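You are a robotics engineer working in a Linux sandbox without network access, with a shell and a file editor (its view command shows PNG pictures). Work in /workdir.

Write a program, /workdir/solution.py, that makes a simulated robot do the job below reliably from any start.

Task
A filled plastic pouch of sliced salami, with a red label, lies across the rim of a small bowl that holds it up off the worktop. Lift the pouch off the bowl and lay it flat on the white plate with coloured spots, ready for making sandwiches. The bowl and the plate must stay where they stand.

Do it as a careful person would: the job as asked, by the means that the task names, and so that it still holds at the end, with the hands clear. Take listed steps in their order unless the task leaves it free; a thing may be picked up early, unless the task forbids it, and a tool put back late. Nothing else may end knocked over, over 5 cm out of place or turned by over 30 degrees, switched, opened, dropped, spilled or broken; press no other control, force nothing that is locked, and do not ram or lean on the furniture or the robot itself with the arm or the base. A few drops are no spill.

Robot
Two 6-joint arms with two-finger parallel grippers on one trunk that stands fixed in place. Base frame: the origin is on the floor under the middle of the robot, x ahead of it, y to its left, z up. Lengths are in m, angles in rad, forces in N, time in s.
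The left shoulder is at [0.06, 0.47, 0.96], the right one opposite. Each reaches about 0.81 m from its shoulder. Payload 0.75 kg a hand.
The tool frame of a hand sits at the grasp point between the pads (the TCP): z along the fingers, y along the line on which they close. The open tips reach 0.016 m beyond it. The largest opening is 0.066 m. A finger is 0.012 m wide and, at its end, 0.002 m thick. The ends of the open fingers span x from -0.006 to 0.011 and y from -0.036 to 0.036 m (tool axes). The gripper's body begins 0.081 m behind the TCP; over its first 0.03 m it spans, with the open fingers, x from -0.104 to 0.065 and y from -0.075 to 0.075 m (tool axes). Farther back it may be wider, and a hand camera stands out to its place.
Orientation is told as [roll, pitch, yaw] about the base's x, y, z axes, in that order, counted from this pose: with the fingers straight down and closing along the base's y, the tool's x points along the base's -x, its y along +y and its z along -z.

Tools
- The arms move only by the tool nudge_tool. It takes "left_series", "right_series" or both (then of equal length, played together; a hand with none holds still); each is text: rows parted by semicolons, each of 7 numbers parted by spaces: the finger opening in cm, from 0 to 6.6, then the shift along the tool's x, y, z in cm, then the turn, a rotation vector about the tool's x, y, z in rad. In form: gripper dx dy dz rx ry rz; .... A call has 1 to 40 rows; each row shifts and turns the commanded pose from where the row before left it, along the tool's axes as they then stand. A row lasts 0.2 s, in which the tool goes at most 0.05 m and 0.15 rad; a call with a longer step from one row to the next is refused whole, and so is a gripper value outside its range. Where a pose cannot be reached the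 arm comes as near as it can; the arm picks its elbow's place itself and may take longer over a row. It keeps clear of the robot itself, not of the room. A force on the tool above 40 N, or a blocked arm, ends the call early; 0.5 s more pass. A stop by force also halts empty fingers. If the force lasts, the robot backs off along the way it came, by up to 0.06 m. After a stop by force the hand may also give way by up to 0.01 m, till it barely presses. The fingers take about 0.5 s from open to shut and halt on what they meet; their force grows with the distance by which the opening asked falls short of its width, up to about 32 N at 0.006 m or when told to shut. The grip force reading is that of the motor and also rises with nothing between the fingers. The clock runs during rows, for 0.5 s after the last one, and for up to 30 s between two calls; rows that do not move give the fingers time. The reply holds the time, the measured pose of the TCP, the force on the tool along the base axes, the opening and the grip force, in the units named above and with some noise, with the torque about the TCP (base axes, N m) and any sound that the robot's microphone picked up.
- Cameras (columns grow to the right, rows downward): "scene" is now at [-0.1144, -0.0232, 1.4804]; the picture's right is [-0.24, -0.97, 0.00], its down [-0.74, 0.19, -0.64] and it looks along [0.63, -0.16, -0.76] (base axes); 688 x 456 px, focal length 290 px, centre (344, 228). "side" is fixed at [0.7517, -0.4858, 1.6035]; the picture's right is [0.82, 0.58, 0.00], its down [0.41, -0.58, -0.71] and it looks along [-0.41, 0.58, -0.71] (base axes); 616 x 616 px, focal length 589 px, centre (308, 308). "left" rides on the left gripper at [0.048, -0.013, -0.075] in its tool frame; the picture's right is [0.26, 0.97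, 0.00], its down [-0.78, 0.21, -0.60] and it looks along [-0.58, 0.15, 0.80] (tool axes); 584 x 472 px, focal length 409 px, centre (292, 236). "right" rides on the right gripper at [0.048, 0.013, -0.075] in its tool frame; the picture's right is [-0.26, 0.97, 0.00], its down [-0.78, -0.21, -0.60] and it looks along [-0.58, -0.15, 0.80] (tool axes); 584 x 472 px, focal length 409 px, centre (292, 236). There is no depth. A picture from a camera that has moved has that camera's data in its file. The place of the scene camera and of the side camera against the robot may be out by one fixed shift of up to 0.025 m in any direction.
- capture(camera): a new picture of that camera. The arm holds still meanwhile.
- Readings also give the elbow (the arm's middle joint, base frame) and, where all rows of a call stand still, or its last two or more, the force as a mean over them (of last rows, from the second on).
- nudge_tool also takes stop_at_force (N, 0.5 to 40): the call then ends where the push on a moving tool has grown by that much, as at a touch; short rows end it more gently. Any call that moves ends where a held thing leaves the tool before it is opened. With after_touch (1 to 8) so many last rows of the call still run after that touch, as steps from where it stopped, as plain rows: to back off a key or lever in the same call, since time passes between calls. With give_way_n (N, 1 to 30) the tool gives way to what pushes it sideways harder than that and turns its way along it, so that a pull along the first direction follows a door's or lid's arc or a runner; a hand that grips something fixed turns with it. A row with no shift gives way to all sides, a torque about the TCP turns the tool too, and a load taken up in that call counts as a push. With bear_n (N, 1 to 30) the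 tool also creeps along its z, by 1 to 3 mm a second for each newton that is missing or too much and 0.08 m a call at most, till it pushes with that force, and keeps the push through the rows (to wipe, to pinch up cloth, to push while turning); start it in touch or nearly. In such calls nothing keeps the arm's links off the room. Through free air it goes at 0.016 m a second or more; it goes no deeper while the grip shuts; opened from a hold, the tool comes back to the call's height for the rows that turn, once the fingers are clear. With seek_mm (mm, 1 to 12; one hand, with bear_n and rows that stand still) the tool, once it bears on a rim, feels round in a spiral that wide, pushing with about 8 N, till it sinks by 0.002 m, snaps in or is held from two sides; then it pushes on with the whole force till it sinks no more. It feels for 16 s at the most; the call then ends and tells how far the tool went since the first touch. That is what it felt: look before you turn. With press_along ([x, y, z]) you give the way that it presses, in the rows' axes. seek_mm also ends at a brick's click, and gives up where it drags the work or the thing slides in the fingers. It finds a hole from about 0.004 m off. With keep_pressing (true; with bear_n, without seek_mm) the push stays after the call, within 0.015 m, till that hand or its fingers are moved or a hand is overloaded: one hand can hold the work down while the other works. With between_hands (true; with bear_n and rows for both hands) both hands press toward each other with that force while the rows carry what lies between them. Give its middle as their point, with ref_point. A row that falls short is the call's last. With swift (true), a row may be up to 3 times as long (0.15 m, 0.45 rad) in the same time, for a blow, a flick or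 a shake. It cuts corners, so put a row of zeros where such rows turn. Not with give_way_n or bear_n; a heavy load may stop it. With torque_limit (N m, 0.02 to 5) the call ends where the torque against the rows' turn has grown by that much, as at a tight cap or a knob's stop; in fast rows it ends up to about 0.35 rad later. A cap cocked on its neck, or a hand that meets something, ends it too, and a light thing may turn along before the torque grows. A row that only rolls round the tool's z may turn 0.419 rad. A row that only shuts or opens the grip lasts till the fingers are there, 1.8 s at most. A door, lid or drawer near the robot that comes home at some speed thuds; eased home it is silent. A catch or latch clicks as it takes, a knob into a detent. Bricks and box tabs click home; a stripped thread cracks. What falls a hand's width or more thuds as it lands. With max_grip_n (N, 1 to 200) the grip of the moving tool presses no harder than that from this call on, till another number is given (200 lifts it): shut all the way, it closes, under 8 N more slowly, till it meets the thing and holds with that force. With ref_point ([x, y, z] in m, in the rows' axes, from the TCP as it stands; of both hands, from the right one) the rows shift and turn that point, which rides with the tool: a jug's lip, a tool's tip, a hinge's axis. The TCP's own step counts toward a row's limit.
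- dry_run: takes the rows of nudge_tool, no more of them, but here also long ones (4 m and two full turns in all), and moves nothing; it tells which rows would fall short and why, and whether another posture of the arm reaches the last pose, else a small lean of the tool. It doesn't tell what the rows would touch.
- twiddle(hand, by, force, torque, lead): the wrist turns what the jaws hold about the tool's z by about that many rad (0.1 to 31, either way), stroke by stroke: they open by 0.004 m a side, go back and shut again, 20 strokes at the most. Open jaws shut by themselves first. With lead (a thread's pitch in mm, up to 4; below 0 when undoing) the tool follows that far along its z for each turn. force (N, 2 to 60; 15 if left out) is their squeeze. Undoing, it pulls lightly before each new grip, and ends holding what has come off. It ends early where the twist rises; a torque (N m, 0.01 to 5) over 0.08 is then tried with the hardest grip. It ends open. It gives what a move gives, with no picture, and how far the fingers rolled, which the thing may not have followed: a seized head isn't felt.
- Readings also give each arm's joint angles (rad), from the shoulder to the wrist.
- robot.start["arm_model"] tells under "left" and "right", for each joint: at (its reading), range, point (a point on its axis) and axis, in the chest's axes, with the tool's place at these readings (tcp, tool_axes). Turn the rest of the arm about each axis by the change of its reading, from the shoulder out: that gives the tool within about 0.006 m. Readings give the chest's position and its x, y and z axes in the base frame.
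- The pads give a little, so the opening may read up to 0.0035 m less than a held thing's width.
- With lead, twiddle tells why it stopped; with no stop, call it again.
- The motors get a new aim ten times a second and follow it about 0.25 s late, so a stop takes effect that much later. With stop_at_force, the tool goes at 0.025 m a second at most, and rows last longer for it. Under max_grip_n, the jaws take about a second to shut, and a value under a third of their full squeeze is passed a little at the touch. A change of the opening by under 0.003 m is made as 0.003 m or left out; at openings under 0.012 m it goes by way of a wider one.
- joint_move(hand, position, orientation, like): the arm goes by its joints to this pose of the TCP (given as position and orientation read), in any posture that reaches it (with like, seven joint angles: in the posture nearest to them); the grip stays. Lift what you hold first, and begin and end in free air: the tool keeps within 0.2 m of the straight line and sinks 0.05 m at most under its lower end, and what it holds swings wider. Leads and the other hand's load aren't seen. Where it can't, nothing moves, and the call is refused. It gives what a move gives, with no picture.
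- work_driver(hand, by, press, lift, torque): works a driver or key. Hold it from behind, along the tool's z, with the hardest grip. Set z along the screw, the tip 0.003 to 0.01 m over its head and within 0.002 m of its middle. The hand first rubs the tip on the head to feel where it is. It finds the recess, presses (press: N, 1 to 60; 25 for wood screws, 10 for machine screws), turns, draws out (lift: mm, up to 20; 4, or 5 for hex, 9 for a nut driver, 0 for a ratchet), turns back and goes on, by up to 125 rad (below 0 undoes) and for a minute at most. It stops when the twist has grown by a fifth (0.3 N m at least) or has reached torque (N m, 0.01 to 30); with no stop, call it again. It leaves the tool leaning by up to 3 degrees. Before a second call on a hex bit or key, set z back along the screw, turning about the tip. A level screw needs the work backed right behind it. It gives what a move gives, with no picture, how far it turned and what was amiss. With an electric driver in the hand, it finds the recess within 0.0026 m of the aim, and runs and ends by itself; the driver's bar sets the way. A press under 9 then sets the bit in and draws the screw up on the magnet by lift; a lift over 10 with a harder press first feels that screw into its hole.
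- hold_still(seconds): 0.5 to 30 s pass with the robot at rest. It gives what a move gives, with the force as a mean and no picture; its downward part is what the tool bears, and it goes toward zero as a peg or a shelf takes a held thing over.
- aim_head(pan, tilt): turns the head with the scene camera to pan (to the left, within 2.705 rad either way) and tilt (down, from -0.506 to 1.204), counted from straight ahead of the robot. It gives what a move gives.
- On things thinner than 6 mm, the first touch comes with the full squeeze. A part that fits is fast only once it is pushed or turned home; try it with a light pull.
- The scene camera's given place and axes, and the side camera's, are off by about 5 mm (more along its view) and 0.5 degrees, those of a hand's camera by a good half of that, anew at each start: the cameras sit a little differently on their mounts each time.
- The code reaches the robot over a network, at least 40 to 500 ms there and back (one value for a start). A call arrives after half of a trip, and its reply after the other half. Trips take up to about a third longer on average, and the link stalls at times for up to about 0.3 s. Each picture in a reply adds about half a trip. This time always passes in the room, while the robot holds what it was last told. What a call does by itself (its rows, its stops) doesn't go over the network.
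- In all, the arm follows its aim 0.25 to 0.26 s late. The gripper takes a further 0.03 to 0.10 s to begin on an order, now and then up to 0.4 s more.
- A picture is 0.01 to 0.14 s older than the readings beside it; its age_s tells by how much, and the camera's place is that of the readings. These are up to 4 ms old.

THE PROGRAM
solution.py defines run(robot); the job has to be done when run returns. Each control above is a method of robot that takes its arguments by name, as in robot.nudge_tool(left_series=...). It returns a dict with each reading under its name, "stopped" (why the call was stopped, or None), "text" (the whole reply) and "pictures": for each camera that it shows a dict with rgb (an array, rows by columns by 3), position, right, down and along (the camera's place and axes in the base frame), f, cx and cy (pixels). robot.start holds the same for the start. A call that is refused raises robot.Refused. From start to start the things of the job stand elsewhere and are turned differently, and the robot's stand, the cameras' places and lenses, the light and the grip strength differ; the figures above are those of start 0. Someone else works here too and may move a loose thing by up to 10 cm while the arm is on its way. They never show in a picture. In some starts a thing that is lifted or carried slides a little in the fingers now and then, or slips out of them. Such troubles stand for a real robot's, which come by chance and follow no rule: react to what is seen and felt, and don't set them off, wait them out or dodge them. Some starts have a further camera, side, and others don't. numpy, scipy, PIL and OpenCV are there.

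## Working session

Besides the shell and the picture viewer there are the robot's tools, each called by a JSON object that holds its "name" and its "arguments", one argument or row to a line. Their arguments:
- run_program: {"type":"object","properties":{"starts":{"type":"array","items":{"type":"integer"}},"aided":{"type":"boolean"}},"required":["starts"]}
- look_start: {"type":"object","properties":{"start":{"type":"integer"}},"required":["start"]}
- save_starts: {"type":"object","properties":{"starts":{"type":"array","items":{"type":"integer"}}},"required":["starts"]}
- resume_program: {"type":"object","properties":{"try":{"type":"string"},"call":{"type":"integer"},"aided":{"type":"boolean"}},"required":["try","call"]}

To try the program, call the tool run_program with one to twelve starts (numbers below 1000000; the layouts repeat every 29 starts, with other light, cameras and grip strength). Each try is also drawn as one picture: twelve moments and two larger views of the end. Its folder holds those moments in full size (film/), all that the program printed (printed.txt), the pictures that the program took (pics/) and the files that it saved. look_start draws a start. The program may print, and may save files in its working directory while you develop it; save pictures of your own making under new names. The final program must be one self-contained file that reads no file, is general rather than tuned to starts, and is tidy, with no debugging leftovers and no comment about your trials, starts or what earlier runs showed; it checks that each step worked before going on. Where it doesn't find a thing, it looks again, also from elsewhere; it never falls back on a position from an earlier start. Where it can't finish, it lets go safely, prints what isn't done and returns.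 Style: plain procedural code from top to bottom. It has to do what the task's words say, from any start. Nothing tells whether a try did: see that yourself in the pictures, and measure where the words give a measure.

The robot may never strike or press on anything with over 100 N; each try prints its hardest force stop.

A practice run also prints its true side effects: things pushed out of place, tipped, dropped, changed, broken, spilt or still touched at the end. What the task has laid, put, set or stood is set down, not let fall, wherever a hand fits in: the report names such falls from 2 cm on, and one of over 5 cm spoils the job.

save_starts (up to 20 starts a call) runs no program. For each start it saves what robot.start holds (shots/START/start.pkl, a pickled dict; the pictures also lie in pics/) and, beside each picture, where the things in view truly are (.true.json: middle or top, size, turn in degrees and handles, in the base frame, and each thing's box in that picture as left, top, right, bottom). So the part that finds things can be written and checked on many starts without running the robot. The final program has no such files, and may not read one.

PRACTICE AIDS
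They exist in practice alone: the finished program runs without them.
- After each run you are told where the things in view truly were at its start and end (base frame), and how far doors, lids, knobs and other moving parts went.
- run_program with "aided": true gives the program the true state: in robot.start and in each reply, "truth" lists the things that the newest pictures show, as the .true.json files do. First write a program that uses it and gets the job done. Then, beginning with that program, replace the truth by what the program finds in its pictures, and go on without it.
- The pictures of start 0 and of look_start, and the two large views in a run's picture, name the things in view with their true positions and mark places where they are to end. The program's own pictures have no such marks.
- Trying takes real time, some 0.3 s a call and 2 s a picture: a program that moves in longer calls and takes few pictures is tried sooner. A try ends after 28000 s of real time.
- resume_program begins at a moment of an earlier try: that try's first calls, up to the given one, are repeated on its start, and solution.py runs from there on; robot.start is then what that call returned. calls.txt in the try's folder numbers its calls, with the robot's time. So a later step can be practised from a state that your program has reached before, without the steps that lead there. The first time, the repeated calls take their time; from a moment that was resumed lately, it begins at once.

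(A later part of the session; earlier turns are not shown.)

{"name": "run_program", "arguments": {
  "starts": [16,41,17,18,19,1,33,40],
  "aided": true
}}

```text
start 16: the program ran to its end; ended at 52 s after 39 calls; force stops 0; side effects: none; picture: runs/014_start16/film.png
truly, at the start (base frame, m): sliced meat pack middle [0.5, 0.13, 0.967], turned 0.0 degrees; spotted plate middle [0.507, -0.122, 0.899], turned 68.0 degrees; cereal bowl middle [0.5, 0.13, 0.924], turned -90.0 degrees; sandwich pack cover middle [0.706, 0.735, 0.939], turned -96.0 degrees; mug middle [0.67, 0.865, 0.937], turned -140.0 degrees; sandwich pack cover middle [0.701, 0.624, 0.939], turned -82.0 degrees; ham sandwich middle [0.71, 0.735, 0.916]; cheese sandwich middle [0.705, 0.624, 0.915]; sandwich pack middle [0.71, 0.735, 0.894], turned -96.0 degrees; sandwich pack middle [0.705, 0.625, 0.894], turned -82.0 degrees
truly, at the end (base frame, m): sliced meat pack middle [0.522, -0.131, 0.915], turned -33.0 degrees; spotted plate middle [0.507, -0.122, 0.899], turned 68.0 degrees; sandwich pack cover middle [0.706, 0.735, 0.939], turned -96.0 degrees; mug middle [0.67, 0.865, 0.937], turned -140.0 degrees; sandwich pack cover middle [0.701, 0.624, 0.939], turned -82.0 degrees; ham sandwich middle [0.71, 0.735, 0.916]; cheese sandwich middle [0.705, 0.624, 0.915]; cereal bowl middle [0.5, 0.13, 0.924], turned -90.0 degrees; sandwich pack middle [0.71, 0.735, 0.894], turned -96.0 degrees; sandwich pack middle [0.705, 0.625, 0.894], turned -82.0 degrees
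Done: the pouch lies flat on the spotted plate.

start 41: the program ran to its end; ended at 53 s after 37 calls; force stops 0; side effects: none; picture: runs/014_start41/film.png
truly, at the start (base frame, m): sliced meat pack middle [0.5, 0.08, 0.967], turned 0.0 degrees; spotted plate middle [0.462, -0.321, 0.899], turned 177.0 degrees; sandwich pack cover middle [0.706, 0.685, 0.939], turned -96.0 degrees; sandwich pack cover middle [0.701, 0.574, 0.939], turned -82.0 degrees; ham sandwich middle [0.71, 0.685, 0.916]; cheese sandwich middle [0.705, 0.574, 0.915]; mug middle [0.67, 0.815, 0.937], turned -140.0 degrees; sandwich pack middle [0.71, 0.685, 0.894], turned -96.0 degrees; sandwich pack middle [0.705, 0.575, 0.894], turned -82.0 degrees
truly, at the end (base frame, m): sliced meat pack middle [0.472, -0.34, 0.914], turned -58.0 degrees; spotted plate middle [0.462, -0.321, 0.899], turned 177.0 degrees; sandwich pack cover middle [0.706, 0.685, 0.939], turned -96.0 degrees; sandwich pack cover middle [0.701, 0.574, 0.939], turned -82.0 degrees; ham sandwich middle [0.71, 0.685, 0.916]; cheese sandwich middle [0.705, 0.574, 0.915]; mug middle [0.67, 0.815, 0.937], turned -140.0 degrees; sandwich pack middle [0.71, 0.685, 0.894], turned -96.0 degrees; sandwich pack middle [0.705, 0.575, 0.894], turned -82.0 degrees; cereal bowl middle [0.5, 0.08, 0.924], turned -90.0 degrees
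truly, parts that move: microwave door turns from 0 (shut) to 98 (open) degrees: 0 at the start, 0 to 0 on the way, 0 at the end
Done: the pouch lies flat on the spotted plate.

start 17: the program ran to its end; ended at 100 s after 62 calls; force stops 0; side effects: none; picture: runs/014_start17/film.png
truly, at the start (base frame, m): sliced meat pack middle [0.4, 0.08, 0.967], turned 0.0 degrees; spotted plate middle [0.487, -0.237, 0.899], turned -170.0 degrees; sandwich pack cover middle [0.606, 0.685, 0.939], turned -96.0 degrees; ham sandwich middle [0.61, 0.685, 0.916]; sandwich pack cover middle [0.601, 0.574, 0.939], turned -82.0 degrees; cheese sandwich middle [0.605, 0.574, 0.915]; mug middle [0.57, 0.815, 0.937], turned -140.0 degrees; sandwich pack middle [0.61, 0.685, 0.894], turned -96.0 degrees; sandwich pack middle [0.605, 0.575, 0.894], turned -82.0 degrees; cereal bowl middle [0.4, 0.08, 0.924], turned -90.0 degrees; lid middle [0.75, 0.78, 1.1], turned -90.0 degrees; still water bottle middle [0.75, 0.78, 0.996], turned -90.0 degrees; toaster browning dial middle [0.582, 0.99, 0.928], turned to 100.0 degrees (shut 0.0, open 250.0); side plate middle [0.65, 0.4, 0.9], turned -90.0 degrees; tumbler middle [0.77, 0.66, 0.936], turned -90.0 degrees; top drawer middle [0.447, 0.73, 0.643], slid to 0.0 (shut 0.0, open 0.38)
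truly, at the end (base frame, m): sliced meat pack middle [0.48, -0.231, 0.916], turned -42.0 degrees; spotted plate middle [0.487, -0.237, 0.899], turned -170.0 degrees; sandwich pack cover middle [0.606, 0.685, 0.939], turned -96.0 degrees; ham sandwich middle [0.61, 0.685, 0.916]; sandwich pack cover middle [0.601, 0.574, 0.939], turned -82.0 degrees; cheese sandwich middle [0.605, 0.574, 0.915]; mug middle [0.57, 0.815, 0.937], turned -140.0 degrees; sandwich pack middle [0.61, 0.685, 0.894], turned -96.0 degrees; sandwich pack middle [0.605, 0.575, 0.894], turned -82.0 degrees; cereal bowl middle [0.4, 0.08, 0.924], turned -90.0 degrees; lid middle [0.75, 0.78, 1.1], turned -90.0 degrees; still water bottle middle [0.75, 0.78, 0.996], turned -90.0 degrees; toaster browning dial middle [0.582, 0.99, 0.928], turned to 100.0 degrees (shut 0.0, open 250.0); side plate middle [0.65, 0.4, 0.9], turned -90.0 degrees; tumbler middle [0.77, 0.66, 0.936], turned -90.0 degrees; top drawer middle [0.447, 0.73, 0.643], slid to 0.0 (shut 0.0, open 0.38)
truly, parts that move: toaster browning dial turns from 0 (shut) to 250 (open) degrees: 100 at the start, 100 to 100 on the way, 100 at the end; top drawer slides from 0 (shut) to 380 (open) mm: 0 at the start, 0 to 0 on the way, 0 at the end; microwave door turns from 0 (shut) to 98 (open) degrees: 0 at the start, 0 to 0 on the way, 0 at the end
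Done: the pouch lies flat on the spotted plate.

start 18: the program ran to its end; ended at 61 s after 42 calls; force stops 0; side effects: none; picture: runs/014_start18/film.png
truly, at the start (base frame, m): sliced meat pack middle [0.45, 0.13, 0.967], turned 0.0 degrees; spotted plate middle [0.477, -0.129, 0.899], turned -151.0 degrees; cereal bowl middle [0.45, 0.13, 0.924], turned -90.0 degrees; sandwich pack cover middle [0.656, 0.735, 0.939], turned -96.0 degrees; mug middle [0.62, 0.865, 0.937], turned -140.0 degrees; ham sandwich middle [0.66, 0.735, 0.916]; sandwich pack cover middle [0.651, 0.624, 0.939], turned -82.0 degrees; cheese sandwich middle [0.655, 0.624, 0.915]; sandwich pack middle [0.66, 0.735, 0.894], turned -96.0 degrees; sandwich pack middle [0.655, 0.625, 0.894], turned -82.0 degrees
truly, at the end (base frame, m): sliced meat pack middle [0.494, -0.139, 0.915], turned -30.0 degrees; spotted plate middle [0.477, -0.129, 0.899], turned -151.0 degrees; sandwich pack cover middle [0.656, 0.735, 0.939], turned -96.0 degrees; mug middle [0.62, 0.865, 0.937], turned -140.0 degrees; ham sandwich middle [0.66, 0.735, 0.916]; sandwich pack cover middle [0.651, 0.624, 0.939], turned -82.0 degrees; cheese sandwich middle [0.655, 0.624, 0.915]; sandwich pack middle [0.66, 0.735, 0.894], turned -96.0 degrees; sandwich pack middle [0.655, 0.625, 0.894], turned -82.0 degrees; cereal bowl middle [0.45, 0.13, 0.924], turned -91.0 degrees
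Done: the pouch lies flat on the spotted plate.

start 19: the program ran to its end; ended at 94 s after 49 calls; force stops 0; side effects: none; picture: runs/014_start19/film.png
truly, at the start (base frame, m): sliced meat pack middle [0.45, 0.08, 0.967], turned 0.0 degrees; spotted plate middle [0.573, -0.201, 0.899], turned 88.0 degrees; sandwich pack cover middle [0.656, 0.685, 0.939], turned -96.0 degrees; mug middle [0.62, 0.815, 0.937], turned -140.0 degrees; ham sandwich middle [0.66, 0.685, 0.916]; sandwich pack cover middle [0.651, 0.574, 0.939], turned -82.0 degrees; sandwich pack middle [0.66, 0.685, 0.894], turned -96.0 degrees; cheese sandwich middle [0.655, 0.574, 0.915]; cereal bowl middle [0.45, 0.08, 0.924], turned -90.0 degrees; sandwich pack middle [0.655, 0.575, 0.894], turned -82.0 degrees; top drawer middle [0.497, 0.73, 0.643], slid to 0.0 (shut 0.0, open 0.38)
truly, at the end (base frame, m): sliced meat pack middle [0.593, -0.215, 0.914], turned -37.0 degrees; spotted plate middle [0.573, -0.201, 0.899], turned 88.0 degrees; fork middle [0.85, -0.268, 0.895], turned -90.0 degrees; fork middle [0.82, -0.15, 0.895], turned -90.0 degrees; microwave door middle [0.625, -0.602, 1.043], turned to 0.0 degrees (shut 0.0, open 98.0); sandwich pack cover middle [0.656, 0.685, 0.939], turned -96.0 degrees; mug middle [0.62, 0.815, 0.937], turned -140.0 degrees; ham sandwich middle [0.66, 0.685, 0.916]; sandwich pack cover middle [0.651, 0.574, 0.939], turned -82.0 degrees; sandwich pack middle [0.66, 0.685, 0.894], turned -96.0 degrees; cheese sandwich middle [0.655, 0.574, 0.915]; sandwich pack middle [0.655, 0.575, 0.894], turned -82.0 degrees; cereal bowl middle [0.45, 0.08, 0.924], turned -90.0 degrees; top drawer middle [0.497, 0.73, 0.643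], slid to 0.0 (shut 0.0, open 0.38); microwave middle [0.786, -0.648, 1.033], turned -90.0 degrees
truly, parts that move: top drawer slides from 0 (shut) to 380 (open) mm: 0 at the start, 0 to 0 on the way, 0 at the end; toaster browning dial turns from 0 (shut) to 250 (open) degrees: 100 at the start, 100 to 100 on the way, 100 at the end; microwave door turns from 0 (shut) to 98 (open) degrees: 0 at the start, 0 to 0 on the way, 0 at the end
Not done: the fingers do not get to the pouch's edge

start 1: the program ran to its end; ended at 170 s after 128 calls; force stops 0; side effects: none; picture: runs/014_start1/film.png
truly, at the start (base frame, m): sliced meat pack middle [0.5, 0.03, 0.967], turned 0.0 degrees; spotted plate middle [0.508, -0.261, 0.899], turned 73.0 degrees; cereal bowl middle [0.5, 0.03, 0.924], turned -90.0 degrees; mug middle [0.67, 0.765, 0.937], turned -140.0 degrees; sandwich pack cover middle [0.706, 0.635, 0.939], turned -96.0 degrees; ham sandwich middle [0.71, 0.635, 0.916]; sandwich pack middle [0.71, 0.635, 0.894], turned -96.0 degrees; sandwich pack cover middle [0.701, 0.524, 0.939], turned -82.0 degrees; cheese sandwich middle [0.705, 0.524, 0.915]; sandwich pack middle [0.705, 0.525, 0.894], turned -82.0 degrees; top drawer middle [0.547, 0.68, 0.643], slid to 0.0 (shut 0.0, open 0.38)
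truly, at the end (base frame, m): sliced meat pack middle [0.521, -0.275, 0.915], turned -50.0 degrees; spotted plate middle [0.508, -0.261, 0.899], turned 73.0 degrees; microwave door middle [0.675, -0.652, 1.043], turned to 0.0 degrees (shut 0.0, open 98.0); mug middle [0.67, 0.765, 0.937], turned -140.0 degrees; sandwich pack cover middle [0.706, 0.635, 0.939], turned -96.0 degrees; fork middle [0.87, -0.2, 0.895], turned -90.0 degrees; fork middle [0.9, -0.318, 0.895], turned -90.0 degrees; ham sandwich middle [0.71, 0.635, 0.916]; sandwich pack middle [0.71, 0.635, 0.894], turned -96.0 degrees; sandwich pack cover middle [0.701, 0.524, 0.939], turned -82.0 degrees; cheese sandwich middle [0.705, 0.524, 0.915]; sandwich pack middle [0.705, 0.525, 0.894], turned -82.0 degrees; cereal bowl middle [0.5, 0.03, 0.924], turned -90.0 degrees; top drawer middle [0.547, 0.68, 0.643], slid to 0.0 (shut 0.0, open 0.38)
truly, parts that move: top drawer slides from 0 (shut) to 380 (open) mm: 0 at the start, 0 to 0 on the way, 0 at the end; toaster browning dial turns from 0 (shut) to 250 (open) degrees: 100 at the start, 100 to 100 on the way, 100 at the end; microwave door turns from 0 (shut) to 98 (open) degrees: 0 at the start, 0 to 0 on the way, 0 at the end
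Not done: the pouch is not in the middle of the plate

start 33: the program ran to its end; ended at 79 s after 61 calls; force stops 0; side effects: none; picture: runs/014_start33/film.png
truly, at the start (base frame, m): sliced meat pack middle [0.45, 0.03, 0.967], turned 0.0 degrees; spotted plate middle [0.435, -0.389, 0.899], turned 161.0 degrees; sandwich pack cover middle [0.656, 0.635, 0.939], turned -96.0 degrees; sandwich pack cover middle [0.651, 0.524, 0.939], turned -82.0 degrees; ham sandwich middle [0.66, 0.635, 0.916]; cheese sandwich middle [0.655, 0.524, 0.915]; sandwich pack middle [0.66, 0.635, 0.894], turned -96.0 degrees; sandwich pack middle [0.655, 0.525, 0.894], turned -82.0 degrees; mug middle [0.62, 0.765, 0.937], turned -140.0 degrees; side plate middle [0.7, 0.35, 0.9], turned -90.0 degrees; lid middle [0.8, 0.73, 1.1], turned -90.0 degrees; still water bottle middle [0.8, 0.73, 0.996], turned -90.0 degrees; toaster browning dial middle [0.632, 0.94, 0.928], turned to 100.0 degrees (shut 0.0, open 250.0); top drawer middle [0.497, 0.68, 0.643], slid to 0.0 (shut 0.0, open 0.38); tumbler middle [0.82, 0.61, 0.936], turned -90.0 degrees
truly, at the end (base frame, m): sliced meat pack middle [0.436, -0.379, 0.917], turned -69.0 degrees; spotted plate middle [0.435, -0.389, 0.899], turned 161.0 degrees; sandwich pack cover middle [0.656, 0.635, 0.939], turned -96.0 degrees; sandwich pack cover middle [0.651, 0.524, 0.939], turned -82.0 degrees; ham sandwich middle [0.66, 0.635, 0.916]; cheese sandwich middle [0.655, 0.524, 0.915]; sandwich pack middle [0.66, 0.635, 0.894], turned -96.0 degrees; sandwich pack middle [0.655, 0.525, 0.894], turned -82.0 degrees; mug middle [0.62, 0.765, 0.937], turned -140.0 degrees; cereal bowl middle [0.45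, 0.03, 0.924], turned -90.0 degrees; side plate middle [0.7, 0.35, 0.9], turned -90.0 degrees; lid middle [0.8, 0.73, 1.1], turned -90.0 degrees; still water bottle middle [0.8, 0.73, 0.996], turned -90.0 degrees; toaster browning dial middle [0.632, 0.94, 0.928], turned to 100.0 degrees (shut 0.0, open 250.0); top drawer middle [0.497, 0.68, 0.643], slid to 0.0 (shut 0.0, open 0.38); tumbler middle [0.82, 0.61, 0.936], turned -90.0 degrees
truly, parts that move: toaster browning dial turns from 0 (shut) to 250 (open) degrees: 100 at the start, 100 to 100 on the way, 100 at the end; top drawer slides from 0 (shut) to 380 (open) mm: 0 at the start, 0 to 0 on the way, 0 at the end; microwave door turns from 0 (shut) to 98 (open) degrees: 0 at the start, 0 to 0 on the way, 0 at the end; microwave 1 minute key slides from 0 (shut) to 2 (open) mm: -0 at the start, -0 to -0 on the way, -0 at the end; microwave medium power key slides from 0 (shut) to 2 (open) mm: -0 at the start, -0 to -0 on the way, -0 at the end; microwave stop key slides from 0 (shut) to 2 (open) mm: -0 at the start, -0 to -0 on the way, -0 at the end; microwave 10 seconds key slides from 0 (shut) to 2 (open) mm: -0 at the start, -0 to -0 on the way, -0 at the end; microwave low power key slides from 0 (shut) to 2 (open) mm: -0 at the start, -0 to -0 on the way, -0 at the end
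Done: the pouch lies flat on the spotted plate.

start 40: the program ran to its end; ended at 85 s after 70 calls; force stops 0; side effects: none; picture: runs/014_start40/film.png
truly, at the start (base frame, m): sliced meat pack middle [0.4, 0.13, 0.967], turned 0.0 degrees; spotted plate middle [0.367, -0.146, 0.899], turned 74.0 degrees; sandwich pack cover middle [0.606, 0.735, 0.939], turned -96.0 degrees; sandwich pack cover middle [0.601, 0.624, 0.939], turned -82.0 degrees; ham sandwich middle [0.61, 0.735, 0.916]; cheese sandwich middle [0.604, 0.625, 0.915]; mug middle [0.57, 0.865, 0.937], turned -140.0 degrees; sandwich pack middle [0.61, 0.735, 0.894], turned -96.0 degrees; sandwich pack middle [0.605, 0.625, 0.894], turned -82.0 degrees; cereal bowl middle [0.4, 0.13, 0.924], turned -90.0 degrees; top drawer middle [0.447, 0.78, 0.643], slid to 0.0 (shut 0.0, open 0.38); lid middle [0.75, 0.83, 1.1], turned -90.0 degrees; side plate middle [0.65, 0.45, 0.9], turned -90.0 degrees; still water bottle middle [0.75, 0.83, 0.996], turned -90.0 degrees
truly, at the end (base frame, m): sliced meat pack middle [0.35, -0.137, 0.915], turned -24.0 degrees; spotted plate middle [0.367, -0.146, 0.899], turned 73.0 degrees; sandwich pack cover middle [0.606, 0.735, 0.939], turned -96.0 degrees; sandwich pack cover middle [0.601, 0.624, 0.939], turned -82.0 degrees; ham sandwich middle [0.61, 0.735, 0.916]; cheese sandwich middle [0.604, 0.625, 0.915]; mug middle [0.57, 0.865, 0.937], turned -140.0 degrees; sandwich pack middle [0.61, 0.735, 0.894], turned -96.0 degrees; sandwich pack middle [0.605, 0.625, 0.894], turned -82.0 degrees; cereal bowl middle [0.4, 0.13, 0.924], turned -90.0 degrees; toaster browning dial middle [0.582, 1.04, 0.928], turned to 100.0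 degrees (shut 0.0, open 250.0); top drawer middle [0.447, 0.78, 0.643], slid to 0.0 (shut 0.0, open 0.38); lid middle [0.75, 0.83, 1.1], turned -90.0 degrees; side plate middle [0.65, 0.45, 0.9], turned -90.0 degrees; still water bottle middle [0.75, 0.83, 0.996], turned -90.0 degrees
truly, parts that move: top drawer slides from 0 (shut) to 380 (open) mm: 0 at the start, 0 to 0 on the way, 0 at the end; microwave door turns from 0 (shut) to 98 (open) degrees: 0 at the start, 0 to 0 on the way, 0 at the end; toaster browning dial turns from 0 (shut) to 250 (open) degrees: 100 at the start, 100 to 100 on the way, 100 at the end
Done: the pouch lies flat on the spotted plate.
```

```bash
cd /workdir/runs; cat > ../dev/summ.py <<'E'
import sys,re,pickle,numpy as np
for d in sys.argv[1:]:
    L=open(d+'/log.txt').read().split('\n'); out=[]
    hs=None
    for l in L:
        m=re.search(r' h(-?\d+) p',l)
        if m: hs=np.radians(float(m.group(1)))
        m=re.search(r'TRUE \[(.*?)\] y(\S+) t(\d+) \[(.*?),.*PL \[(.*?)\]',l)
        if m and ('lay_down' in l or 'survey' in l):
            c=np.array(eval(m.group(1))); p=np.array(eval(m.group(5))); e=(c[:2]-p)*1000
            if 'lay_down' in l: h=hs
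            if np.linalg.norm(e)<100:
                s='%+.0f,%+.0f,z%.0f,t%s'%(e@[np.cos(h),np.sin(h)],e@[-np.sin(h),np.cos(h)],(c[2]-.916)*1000,m.group(3))
                out.append(s if 'lay_down' in l else '[%s true %s]'%(s,e.round()))
        m=re.search(r'RESULT \[(.*?)\]',l)
        if m and float(m.group(1).split()[2])<.03: out.append('seen %s'%(np.array(m.group(1).split(),float)*1000).round())
        if 'TROUBLE' in l and 'None' not in l or 'heard' in l or 'reach' in l: out.append('\n    '+l.strip()[:150]+'\n   ')
    print(d.split('/')[-1],*out)
E
python ../dev/summ.py 014_start* | cut -c1-420;  grep -A40 -E "TROUBLE" 014_start1/log.txt | sed -e 's/push_to_middle:[0-9]*//; s/ captu//; s/ nudge//; s/ PL .*//' | cut -c1-110 | tail -n +8 | grep -v right | head -20
```

```text
014_start1 +6,+0,z29,t10 +4,+0,z19,t8 +4,-1,z18,t8 +4,+1,z16,t7 +18,-6,z-1,t2 +18,-6,z-1,t2 [+18,-6,z-1,t2 true [ 13. -14.]] seen [ 20. -18.   2.] [+18,-6,z-1,t2 true [ 13. -14.]] seen [ 20. -18.   2.] [+18,-6,z-1,t2 true [ 13. -14.]] seen [ 20. -17.   2.] [+18,-6,z-1,t2 true [ 13. -14.]] seen [ 19. -17.   3.]
014_start16 +9,-4,z24,t11 +8,-4,z13,t6 +8,-2,z16,t7 +7,-1,z13,t6 +16,-7,z-1,t2 +16,-7,z-1,t2 [+16,-7,z-1,t2 true [15. -9.]] seen [15. -9.  9.]
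014_start17 +12,+2,z24,t11 +10,+1,z15,t7 +12,+1,z16,t7 +11,+1,z13,t6 +20,-5,z-1,t2 +20,-6,z-1,t2 [+20,-6,z-1,t2 true [ 15. -15.]] seen [ 19. -17.   5.] [-9,+2,z0,t1 true [-7.  6.]] seen [-4.  5.  8.]
014_start18 +4,+1,z22,t10 +5,+1,z24,t11 +5,+1,z17,t7 +4,+2,z14,t6 +18,-7,z-1,t2 +18,-7,z-1,t2 [+18,-7,z-1,t2 true [ 17. -10.]] seen [ 21. -11.   6.]
014_start19 +10,+2,z23,t10 +10,-1,z12,t5 +10,+1,z14,t6 +11,-0,z12,t5 +24,-6,z-2,t3 +24,-6,z-2,t3 [+24,-6,z-2,t3 true [ 20. -14.]] seen [ 28. -16.   2.] 
    40 nudge  push_to_middle:469 t58.7 [ 0.671 -0.285  1.03 ] h-15 p58.9 w0.0 Fz-7.6 right hand out of reach, approached as far as the arm can: row 23 (ro
    [+24,-6,z-2,t3 true [ 20. -14.]] seen [ 28. -16.   2.] 
    43 nudge  push_to_middle:469 t70.1 [ 0.673 -0.289  1.035] h-14 p58.8 w0.0 Fz-6.3 right hand out of reach, approached as far as the arm can: row 24 (ro
    [+24,-6,z-2,t3 true [ 20. -14.]] seen [ 28. -16.   1.] 
    46 nudge  push_to_middle:469 t81.9 [ 0.672 -0.285  1.034] h-13 p59.1 w0.0 Fz-4.8 right hand out of reach, approached as far as the arm can: row 24 (ro
    [+24,-6,z-2,t3 true [ 20. -14.]] seen [ 28. -16.   1.] 
    49 nudge  push_to_middle:469 t93.5 [ 0.673 -0.286  1.035] h-13 p59.2 w0.0 Fz-2.0 right hand out of reach, approached as far as the arm can: row 24 (ro
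   
014_start33 +12,-0,z23,t11 +12,-1,z17,t8 +12,-0,z17,t8 +12,-1,z14,t6 +24,-8,z-2,t3 +24,-8,z-2,t3 [+24,-8,z-2,t3 true [ 11. -23.]] seen [ 11. -23.   7.] [-7,+8,z1,t0 true [ 1. 10.]] seen [-1. 10. 12.]
014_start40 +11,+3,z30,t10 +13,+1,z20,t10 +13,+2,z18,t8 +12,+1,z15,t7 +24,-9,z-2,t3 +24,-9,z-2,t3 [+24,-9,z-2,t3 true [ 23. -11.]] seen [ 30. -14.  -1.] [-18,+8,z-1,t2 true [-17.   9.]] seen [-8.  6. -1.]
014_start41 +13,-6,z24,t8 +14,-3,z16,t7 +13,-3,z13,t6 +13,-3,z9,t4 +19,-10,z-2,t2 +19,-10,z-2,t2 [+19,-10,z-2,t2 true [ 10. -19.]] seen [ 13. -21.   6.]
   # plate 0.303 0.792 [ 0.51  -0.237  0.909] 0.125
   # RESULT [ 0.02  -0.018  0.002] 3.127
   # push [-0.026 -0.005 -0.002] -40.107 [-0.617  0.787 -0.   ]
39   t62.7 [ 0.604 -0.376  1.059] h-41 p56.3 w0.0 Fz-8.2 
40   t64.8 [ 0.606 -0.383  0.973] h-41 p56.5 w0.0 Fz6.1 
41   t66.7 [ 0.603 -0.384  0.943] h-41 p56.5 w0.0 Fz5.8 
42   t68.0 [ 0.599 -0.377  0.937] h-41 p56.3 w0.0 Fz2.7 
44   t69.6 [ 0.593 -0.371  0.932] h-42 p56.8 w0.0 Fz-3.7 
46   t71.4 [ 0.59  -0.365  0.938] h-42 p56.6 w0.0 Fz-5.6 
48   t72.9 [ 0.588 -0.358  0.948] h-40 p55.9 w0.0 Fz-1.2 
50   t74.5 [ 0.581 -0.355  0.943] h-41 p56.4 w0.0 Fz-1.7 
52   t76.1 [ 0.576 -0.347  0.944] h-41 p56.5 w0.0 Fz-3.8 
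54   t77.4 [ 0.572 -0.342  0.944] h-41 p56.2 w0.0 Fz-2.1 
56   t78.8 [ 0.568 -0.337  0.943] h-41 p56.0 w0.0 Fz-1.8 
58   t80.9 [ 0.57  -0.343  1.044] h-41 p56.4 w0.0 Fz-7.1 
59  survey:316 t85.7 [ 0.155 -0.12   0.973] h14 p5.9 w65.7 Fz4.6 
60 scene survey:320 TRUE [0.521, -0.275, 0.915] y-50.0 t2 [0.902, 0.928]
   # pouch 0.703 [ 0.53  -0.254  0.911] [ -2.106  -2.475 -51.939]
   # plate 0.299 0.792 [ 0.51  -0.237  0.909] 0.125
   # RESULT [ 0.02  -0.018  0.002] 3.139
```

```bash
cd /workdir/dev; cat head.py; cat act.py; cat tail.py
```

```text
"""Take the salami pouch off its bowl and lay it flat on the spotted plate.

The right hand pinches an overhanging corner of the pouch from the side, one finger under it and one over it. The
scene camera tells where the pouch lies against the plate, the hand's camera where it lies against the fingers.
"""
import cv2
import numpy as np
from scipy.optimize import least_squares
from scipy.spatial.transform import Rotation

UP = np.array([0.0, 0.0, 1.0])

POUCH_HALF = np.array([0.1075, 0.0625, 0.009])
LABEL_MIDDLE = np.array([-0.046, 0.0, 0.009])
CORNER_GRIP = np.array([0.091, 0.038, 0.0])
PLATE_RADIUS = 0.124
BOWL_OVER_RIM = 0.058  # height of the pouch's middle over the plate's rim while it lies on the bowl

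SHOULDER = np.array([0.06, -0.47, 0.96])
FINGERS_DOWN = np.diag([-1.0, 1.0, -1.0])
HAND_CAMERA = np.array([0.048, 0.013, -0.075])
WRIST_TO_TCP = 0.2
TCP_TO_TIP = 0.016
OPEN = 0.066

PARK = np.array([0.15, -0.12, 0.97])
LEFT_PARK = np.array([0.36, 0.62, 1.10])
WORK_AREA = np.array([0.5, 0.0, 0.94])
GRIP_PITCH = 0.06
TOUCH_PITCH = 0.2
LIFT = 0.055
OVERHANG = 0.016  # the far corner is laid over the rim, as it would slide down the slope inside it

# Steps of the release: the hand's pitch, its opening, how far the lower fingertip is drawn back, its height over the rim.
RELEASE = ((0.27, 0.034, 0.0015, 0.040), (0.38, 0.044, 0.005, 0.022), (0.5, 0.056, 0.012, 0.014),
           (0.72, 0.062, 0.026, 0.012), (0.72, 0.062, 0.06, 0.016))


def picture_from(job, camera):
    return job["robot"].capture(camera=camera)["pictures"][camera]


def way(heading):
    return np.array([np.cos(heading), np.sin(heading), 0.0])


def heading_of(vector):
    return np.arctan2(vector[1], vector[0])


def levelled(axes):
    return turn(heading_of(axes[:, 0]) * UP)


def level_part(vector):
    return vector * [1, 1, 0]


def track_pouch(picture, middle, axes, spread, lean):
    """The pouch's middle and axes near a guess, or None."""
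    guesses = match_pouch(picture, middle, axes, spread, np.linspace(-0.6, 0.6, 9) * spread, [-0.2, -0.1, 0, 0.1, 0.2], 0.003)
    quality, middle, axes = best_fit(picture, [(0, middle, axes)] + guesses[:2], lean)
    note("pouch", quality, middle, np.degrees(Rotation.from_matrix(axes).as_rotvec()))
    return (middle, axes) if quality > 0.5 else None


def find_pouch(picture):
    """The pouch's middle and axes anywhere in the work area, or None."""
    guesses = match_pouch(picture, WORK_AREA, np.eye(3), 0.4, [-0.04, 0.02], np.radians(np.arange(0, 360, 12)), 0.005)
    for _, middle, axes in guesses[:3]:
        pouch = track_pouch(picture, middle, axes, 0.09, 0.03)
        if pouch:
            return pouch
    return None


def find_plate(picture, middle, spread):
    """The middle of the spotted plate's rim, level with a guess and within spread of it, or None."""
    score, middle = match_plate(picture, middle, spread)
    share, middle, radius = fit_plate(picture, middle)
    note("plate", score, share, middle, radius)
    return middle if score > 0.05 and share > 0.4 and abs(radius - PLATE_RADIUS) < 0.008 else None


def pose_of(reading, hand="right"):
    axes = Rotation.from_euler("xyz", reading[hand + "_orientation"]).as_matrix() @ FINGERS_DOWN
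    return np.array(reading[hand + "_position"]), axes


def hand_axes(heading, pitch, roll=0.0):
    """Fingers along heading and pitched down; without roll, one finger lies above the other."""
    level = np.array([[0.0, 0.0, 1.0], [-1.0, 0.0, 0.0], [0.0, -1.0, 0.0]])
    return turn(heading * UP) @ turn([0, pitch, 0]) @ level @ turn(roll * UP)


def strain(position, heading, pitch):
    """How far a pose is from the middle of the right arm's range; the range ends at about 1."""
    wrist = level_part(position - WRIST_TO_TCP * np.cos(pitch) * way(heading) - SHOULDER)
    bend = heading_of(way(heading - heading_of(wrist)))
    return max(abs(np.linalg.norm(wrist) - 0.435) / 0.145, abs(bend + 1.3) / 0.8)


def send(job, position, axes, opening, stride, hand="right", least_rows=1):
    """One straight move by the difference between the pose read and the pose wanted; False if it was cut short."""
    here, facing = pose_of(job["reading"], hand)
    twist = Rotation.from_matrix(facing.T @ axes).as_rotvec()
    length = max(np.linalg.norm(position - here), np.linalg.norm(twist) / 4)
    count = int(np.clip(np.ceil(length / stride), least_rows, 40))
    first = job["reading"][hand + "_gripper_width"] if opening > 0 else 0.0
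    rows = []
    for k in range(count):
        shift = (facing @ turn(twist * k / count)).T @ (position - here) / count
        width = np.clip(first + (opening - first) * (k + 1) / count, 0, OPEN)
        rows.append(" ".join(f"{value:.4f}" for value in (100 * width, *(100 * shift), *(twist / count))))
    job["reading"] = job["robot"].nudge_tool(**{hand + "_series": "; ".join(rows)})
    return not job["reading"]["stopped"] and "out of reach" not in job["reading"]["text"]


def move(job, position, axes, opening, tolerance=0.015, stride=0.025, hand="right"):
    """Go to a pose, and make up for the joints' friction until the reading is within tolerance."""
    for _ in range(6):
        if not send(job, position, axes, opening, stride, hand):
            return False
        miss = np.linalg.norm(pose_of(job["reading"], hand)[0] - position)
        if miss < tolerance:
            break
    return miss < tolerance + 0.006


def set_jaws(job, opening):
    send(job, *pose_of(job["reading"]), opening, 0.025, least_rows=5)


def holds_pouch(job):
    return abs(job["reading"]["right_gripper_width"] - 2 * POUCH_HALF[2]) < 0.007


def clear_left_hand(job):
    here, facing = pose_of(job["reading"], "left")
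    if here[1] < 0.45:
        move(job, LEFT_PARK, facing, OPEN, 0.03, hand="left")


def withdraw(job):
    """Draw the open hand back along the worktop, then up."""
    here, facing = pose_of(job["reading"])
    back = way(heading_of(facing[:, 2]))
    move(job, here - 0.06 * back + 0.015 * UP, facing, OPEN, 0.03)
    move(job, here - 0.07 * back + 0.08 * UP, facing, OPEN, 0.03)


def survey(job):
    """With the hand out of the way, find the pouch and the plate; look from other head angles if need be."""
    move(job, PARK, hand_axes(0.26, 0.15), OPEN)
    for head in (None, (-0.2, 0.75), (0.2, 0.85), (-0.6, 0.85)):
        if head:
            job["reading"] = job["robot"].aim_head(pan=head[0], tilt=head[1])
        picture = picture_from(job, "scene")
        pouch = find_pouch(picture)
        if pouch:
            rim = job["plate"][2] if "plate" in job else pouch[0][2] - BOWL_OVER_RIM
            plate = find_plate(picture, level_part(WORK_AREA) + rim * UP, 0.5)
            if plate is not None:
                job["pouch"], job["axes"], job["plate"] = *pouch, plate
                return True
    return False


def choose_grip(middle, level):
    """The corner (from the pouch's middle) and the hand's heading that suit the arm best."""
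    options = []
    for end in (-1, 1):
        for side in (-1, 1):
            for slant in (0.42, 0.66, 0.9):
                corner = level @ (CORNER_GRIP * [end, side, 0])
                heading = heading_of(level @ [-end * np.cos(slant), -side * np.sin(slant), 0])
                worst = max(strain(middle + corner - back * way(heading), heading, GRIP_PITCH) for back in (0, 0.07))
                options.append((max(worst, 0.95) + 0.1 * slant + 0.01 * worst, corner, heading))
    return min(options, key=lambda option: option[0])[1:]


def look_with_hand(job, middle, axes, heading, distance, spread):
    """The pouch's pose as the hand's camera sees it from this distance, or None."""
    facing = hand_axes(heading, 0.12, -1.35)
    sight = facing @ (-HAND_CAMERA / np.linalg.norm(HAND_CAMERA))
    if not move(job, middle + axes @ LABEL_MIDDLE - distance * sight - facing @ HAND_CAMERA, facing, OPEN, 0.012):
        return None
    picture = picture_from(job, "right")
    guesses = match_pouch(picture, middle, axes, 2 * spread, np.linspace(-spread, spread, 9), [-0.1, 0, 0.1], 0.003)
    quality, middle, axes = best_fit(picture, guesses[:3], 0.15)
    note("hand", quality, middle, np.degrees(Rotation.from_matrix(axes).as_rotvec()))
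    return (middle, axes) if quality > 0.6 else None


def pick_up(job):
    """Pinch a corner of the pouch and lift it; returns what went wrong, if anything."""
    level = levelled(job["axes"])
    corner, heading = choose_grip(job["pouch"], level)
    far = look_with_hand(job, job["pouch"], level, heading, 0.26, 0.045)
    near = far and look_with_hand(job, *far, heading, 0.20, 0.015)
    if not near:
        return "the hand's camera does not find the pouch"

    # The pouch lies level, so its apparent lean is the error in the hand's reading.
    here = pose_of(job["reading"])[0]
    job["skew"] = near[1] @ level.T
    middle = here + job["skew"].T @ (near[0] - here)
    job["scene_to_arm"] = middle - job["pouch"]
    note("offset", job["scene_to_arm"], np.degrees(Rotation.from_matrix(job["skew"]).as_rotvec()))
    grip = middle + corner + 0.008 * UP
    facing = job["skew"] @ hand_axes(heading, GRIP_PITCH)
    if not (move(job, grip - 0.07 * way(heading) + 0.06 * UP, facing, OPEN)
            and move(job, grip - 0.065 * way(heading), facing, OPEN, 0.005, 0.015)):
        return "the hand does not get to the pouch"
    pouch = track_pouch(picture_from(job, "scene"), job["pouch"], level, 0.03, 0.03)
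    if not pouch or np.linalg.norm(level_part(pouch[0] - job["pouch"])) > 0.008:
        return "the pouch has moved"
    if not (move(job, grip - 0.03 * way(heading), facing, OPEN, 0.004, 0.01) and move(job, grip, facing, OPEN, 0.0025, 0.01)):
        return "the fingers do not get round the pouch"
    set_jaws(job, 0.03)
    set_jaws(job, 0.0)
    if not holds_pouch(job):
        return "the fingers missed the pouch"
    job["grip"], job["bowl"] = (grip, facing), job["pouch"]
    job["held"] = turn(-heading * UP) @ -corner
    job["held_axes"] = turn(-heading * UP) @ level
    move(job, grip + LIFT * UP, facing, 0.0, 0.01, 0.015)
    return None if holds_pouch(job) else "the pouch slipped out as it was lifted"


def look_at_load(job):
    """Find the plate again, and how the pouch sits in the hand; what the arm hides is taken as unchanged."""
    picture = picture_from(job, "scene")
    here, facing = pose_of(job["reading"])
    spin = turn(heading_of((job["skew"].T @ facing)[:, 2]) * UP)
    pouch = track_pouch(picture, here + spin @ job["held"] - job["scene_to_arm"], spin @ job["held_axes"], 0.04, 0.1)
    if pouch:
        job["held"] = spin.T @ level_part(pouch[0] + job["scene_to_arm"] - here)
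        job["held_axes"] = spin.T @ levelled(pouch[1])
    plate = find_plate(picture, job["plate"], 0.15)
    if plate is not None and np.linalg.norm(plate - job["plate"]) > 0.006:
        job["plate"] = plate


def choose_heading(job, point, short, pitches):
    """The heading that suits the arm and keeps the hand off the bowl, with the TCP this far short of a point."""
    def cost(heading):
        position = point - turn(heading * UP) @ short
        body = position + turn(heading * UP) @ [-0.1, 0.02, 0]
        room = np.linalg.norm(level_part(body - job["bowl"] - job["scene_to_arm"]))
        return max(strain(position, heading, pitch) for pitch in pitches) + 20 * max(0, 0.2 - room)

    return min(np.arange(-1.6, 0.9, 0.05), key=cost)


def carry(job):
    """Bring the pouch over the middle of the plate; returns what went wrong, if anything."""
    aim = None
    for _ in range(4):
        look_at_load(job)
        target = level_part(job["plate"] + job["scene_to_arm"]) + (job["grip"][0][2] + LIFT) * UP
        if aim is None or np.linalg.norm(target - aim) > 0.03:
            aim, heading = target, choose_heading(job, target, job["held"], (GRIP_PITCH, RELEASE[-1][0]))
        job["spot"], job["heading"] = target - turn(heading * UP) @ job["held"] + OVERHANG * way(heading), heading
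        if np.linalg.norm(job["spot"] - pose_of(job["reading"])[0]) < 0.04:
            return None
        move(job, job["spot"], job["skew"] @ hand_axes(heading, GRIP_PITCH), 0.0, 0.01, 0.02)
        if not holds_pouch(job):
            return "the pouch slipped out on the way"
    return "the pouch does not get over the plate"


def lay_down(job):
    """Touch the far corner down, open the hand, and let the near edge slide down the lower finger as that draws back."""
    heading, skew = job["heading"], job["skew"]
    rim = job["plate"][2] + job["scene_to_arm"][2]
    low = level_part(job["spot"]) + (rim + POUCH_HALF[2] + 0.21 * np.sin(TOUCH_PITCH)) * UP
    arrived = move(job, low, skew @ hand_axes(heading, TOUCH_PITCH), 0.0, 0.004, 0.01)
    if not holds_pouch(job):
        return "the pouch slipped out over the plate"
    if not arrived:
        return "the pouch does not get down to the plate"
    peek(job)
    tip = level_part(low + hand_axes(heading, TOUCH_PITCH) @ [0, POUCH_HALF[2], TCP_TO_TIP])
    for pitch, opening, back, height in RELEASE:
        tipped = hand_axes(heading, pitch)
        position = tip - back * way(heading) + (rim + height) * UP - tipped @ [0, opening / 2, TCP_TO_TIP]
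        send(job, position, skew @ tipped, opening, 0.008)
        peek(job)
    return None


def push_to_middle(job):
    """Push the lying pouch toward the plate's middle by one of its sides, with the shut fingertips just over the rim."""
    level = levelled(job["axes"])
    gap = level.T @ (job["plate"] - job["pouch"])
    axis = np.abs(gap[:2]).argmax()
    along, length = level[:, axis] * np.sign(gap[axis]), abs(gap[axis]) + 0.032
    start = level_part(job["pouch"] - (POUCH_HALF[axis] + 0.025) * along) + (job["plate"][2] + 0.009) * UP
    if np.linalg.norm(level_part(start - job["bowl"])) < 0.1:
        return "the bowl leaves no room to push the pouch to the middle of the plate"
    start = start + job["scene_to_arm"]
    heading = choose_heading(job, start, np.zeros(3), (0.7, 1.05))
    tipped = hand_axes(heading, 0.7 if way(heading) @ along > 0.5 else 1.05)
    start, facing = start - TCP_TO_TIP * tipped[:, 2], job["skew"] @ tipped
    note("push", gap, np.degrees(heading), along)
    if not (move(job, start + 0.12 * UP, facing, 0.0, 0.02) and move(job, start + 0.025 * UP, facing, 0.0, 0.01, 0.015)
            and move(job, start, facing, 0.0, 0.003, 0.005)):
        return "the fingers do not get to the pouch's edge"
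    for way_gone in np.linspace(0, length, int(length / 0.008) + 2)[1:]:
        if not send(job, start + way_gone * along, facing, 0.0, 0.004):
            break
        peek(job)
    move(job, start + (way_gone - 0.01) * along + 0.1 * UP, facing, 0.0, 0.03)
    return "the pouch is not in the middle of the plate"


def put_back(job):
    """Return the held pouch to where it was taken from, with the lower finger well outside the bowl's rim."""
    grip, facing = job["grip"]
    grip = grip - 0.012 * way(heading_of(facing[:, 2]))
    move(job, grip + LIFT * UP, facing, 0.0, 0.008, 0.02)
    move(job, grip, facing, 0.0, 0.004, 0.01)
    set_jaws(job, OPEN)


def run(robot):
    job = {"robot": robot, "reading": robot.start}
    clear_left_hand(job)
    trouble = None
    for _ in range(5):
        if not survey(job):
            trouble = "the pouch or the plate is not to be seen"
            break
        offset = job["pouch"] - job["plate"]
        note("RESULT", offset, np.degrees(np.arccos(job["axes"][2, 2])))
        if offset[2] < 0.035:
            if np.linalg.norm(offset[:2]) < 0.025:
                trouble = None
                break
            trouble = push_to_middle(job)
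            continue
        trouble = pick_up(job) or carry(job) or lay_down(job)
        note("TROUBLE", trouble)
        if holds_pouch(job):
            put_back(job)
        withdraw(job)
    print("Not done: " + trouble if trouble else "Done: the pouch lies flat on the spotted plate.")


LINES = []
def note(*a):
    LINES.append("   # " + " ".join(f"{x:.3f}" if isinstance(x, (float, np.floating)) else str(x) for x in a))
def peek(job):
    picture_from(job, "right")
_run = run
def run(robot):
    import pickle, traceback, sys
    np.set_printoptions(precision=3, suppress=True, linewidth=200)
    log = [("start", robot.start)]
    lines = LINES
    class Proxy:
        start = robot.start
        Refused = robot.Refused
        def __getattr__(self, name):
            def call(**k):
                r = getattr(robot, name)(**k)
                f = sys._getframe(1); names = []
                while f and f.f_code.co_filename == run_file and len(names) < 6:
                    names.append(f"{f.f_code.co_name}:{f.f_lineno}"); f = f.f_back
                n = len(log); log.append((f"{n}", dict(r, call=name, args=k)))
                s = f"{n} {name[:5]} {k.get('camera','')} " + "<".join(x for x in names if x.split(':')[0] not in ('send', 'move', 'picture_from', 'run', 'peek'))[:30]
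                if "right_position" in r:
                    p, R = pose_of(r)
                    s += f" t{r['time']} {p} h{np.degrees(heading_of(R[:,2])):.0f} p{np.degrees(-np.arcsin(R[2,2])):.1f} w{r['right_gripper_width']*1000:.1f} Fz{r['right_wrist_force'][2]} {r['stopped'] or ''}"
                    s += " ".join(l for l in r['text'].split('\n') if any(w in l for w in ('reach', 'sound', 'thud', 'heard', 'slip')))
                if name == "dry_run": s += r['text']
                if name == "capture":
                    for t in r.get("truth", []):
                        if t["name"] == "sliced meat pack": s += f" TRUE {t['centre']} y{t['yaw']} t{t['tilt']} {t['foot_top_z']}"
                        if t["name"] == "spotted plate": s += f" PL {t['centre'][:2]}"
                        if t["name"] == "cereal bowl" and k['camera'] == 'scene': s += f" BO {t['centre'][:2]}"
                lines.append(s)
                return r
            return call
    run_file = _run.__code__.co_filename
    try:
        _run(Proxy())
    finally:
        pickle.dump(log, open("log.pkl", "wb")); open("log.txt", "w").write("\n".join(lines) + "\n")
```

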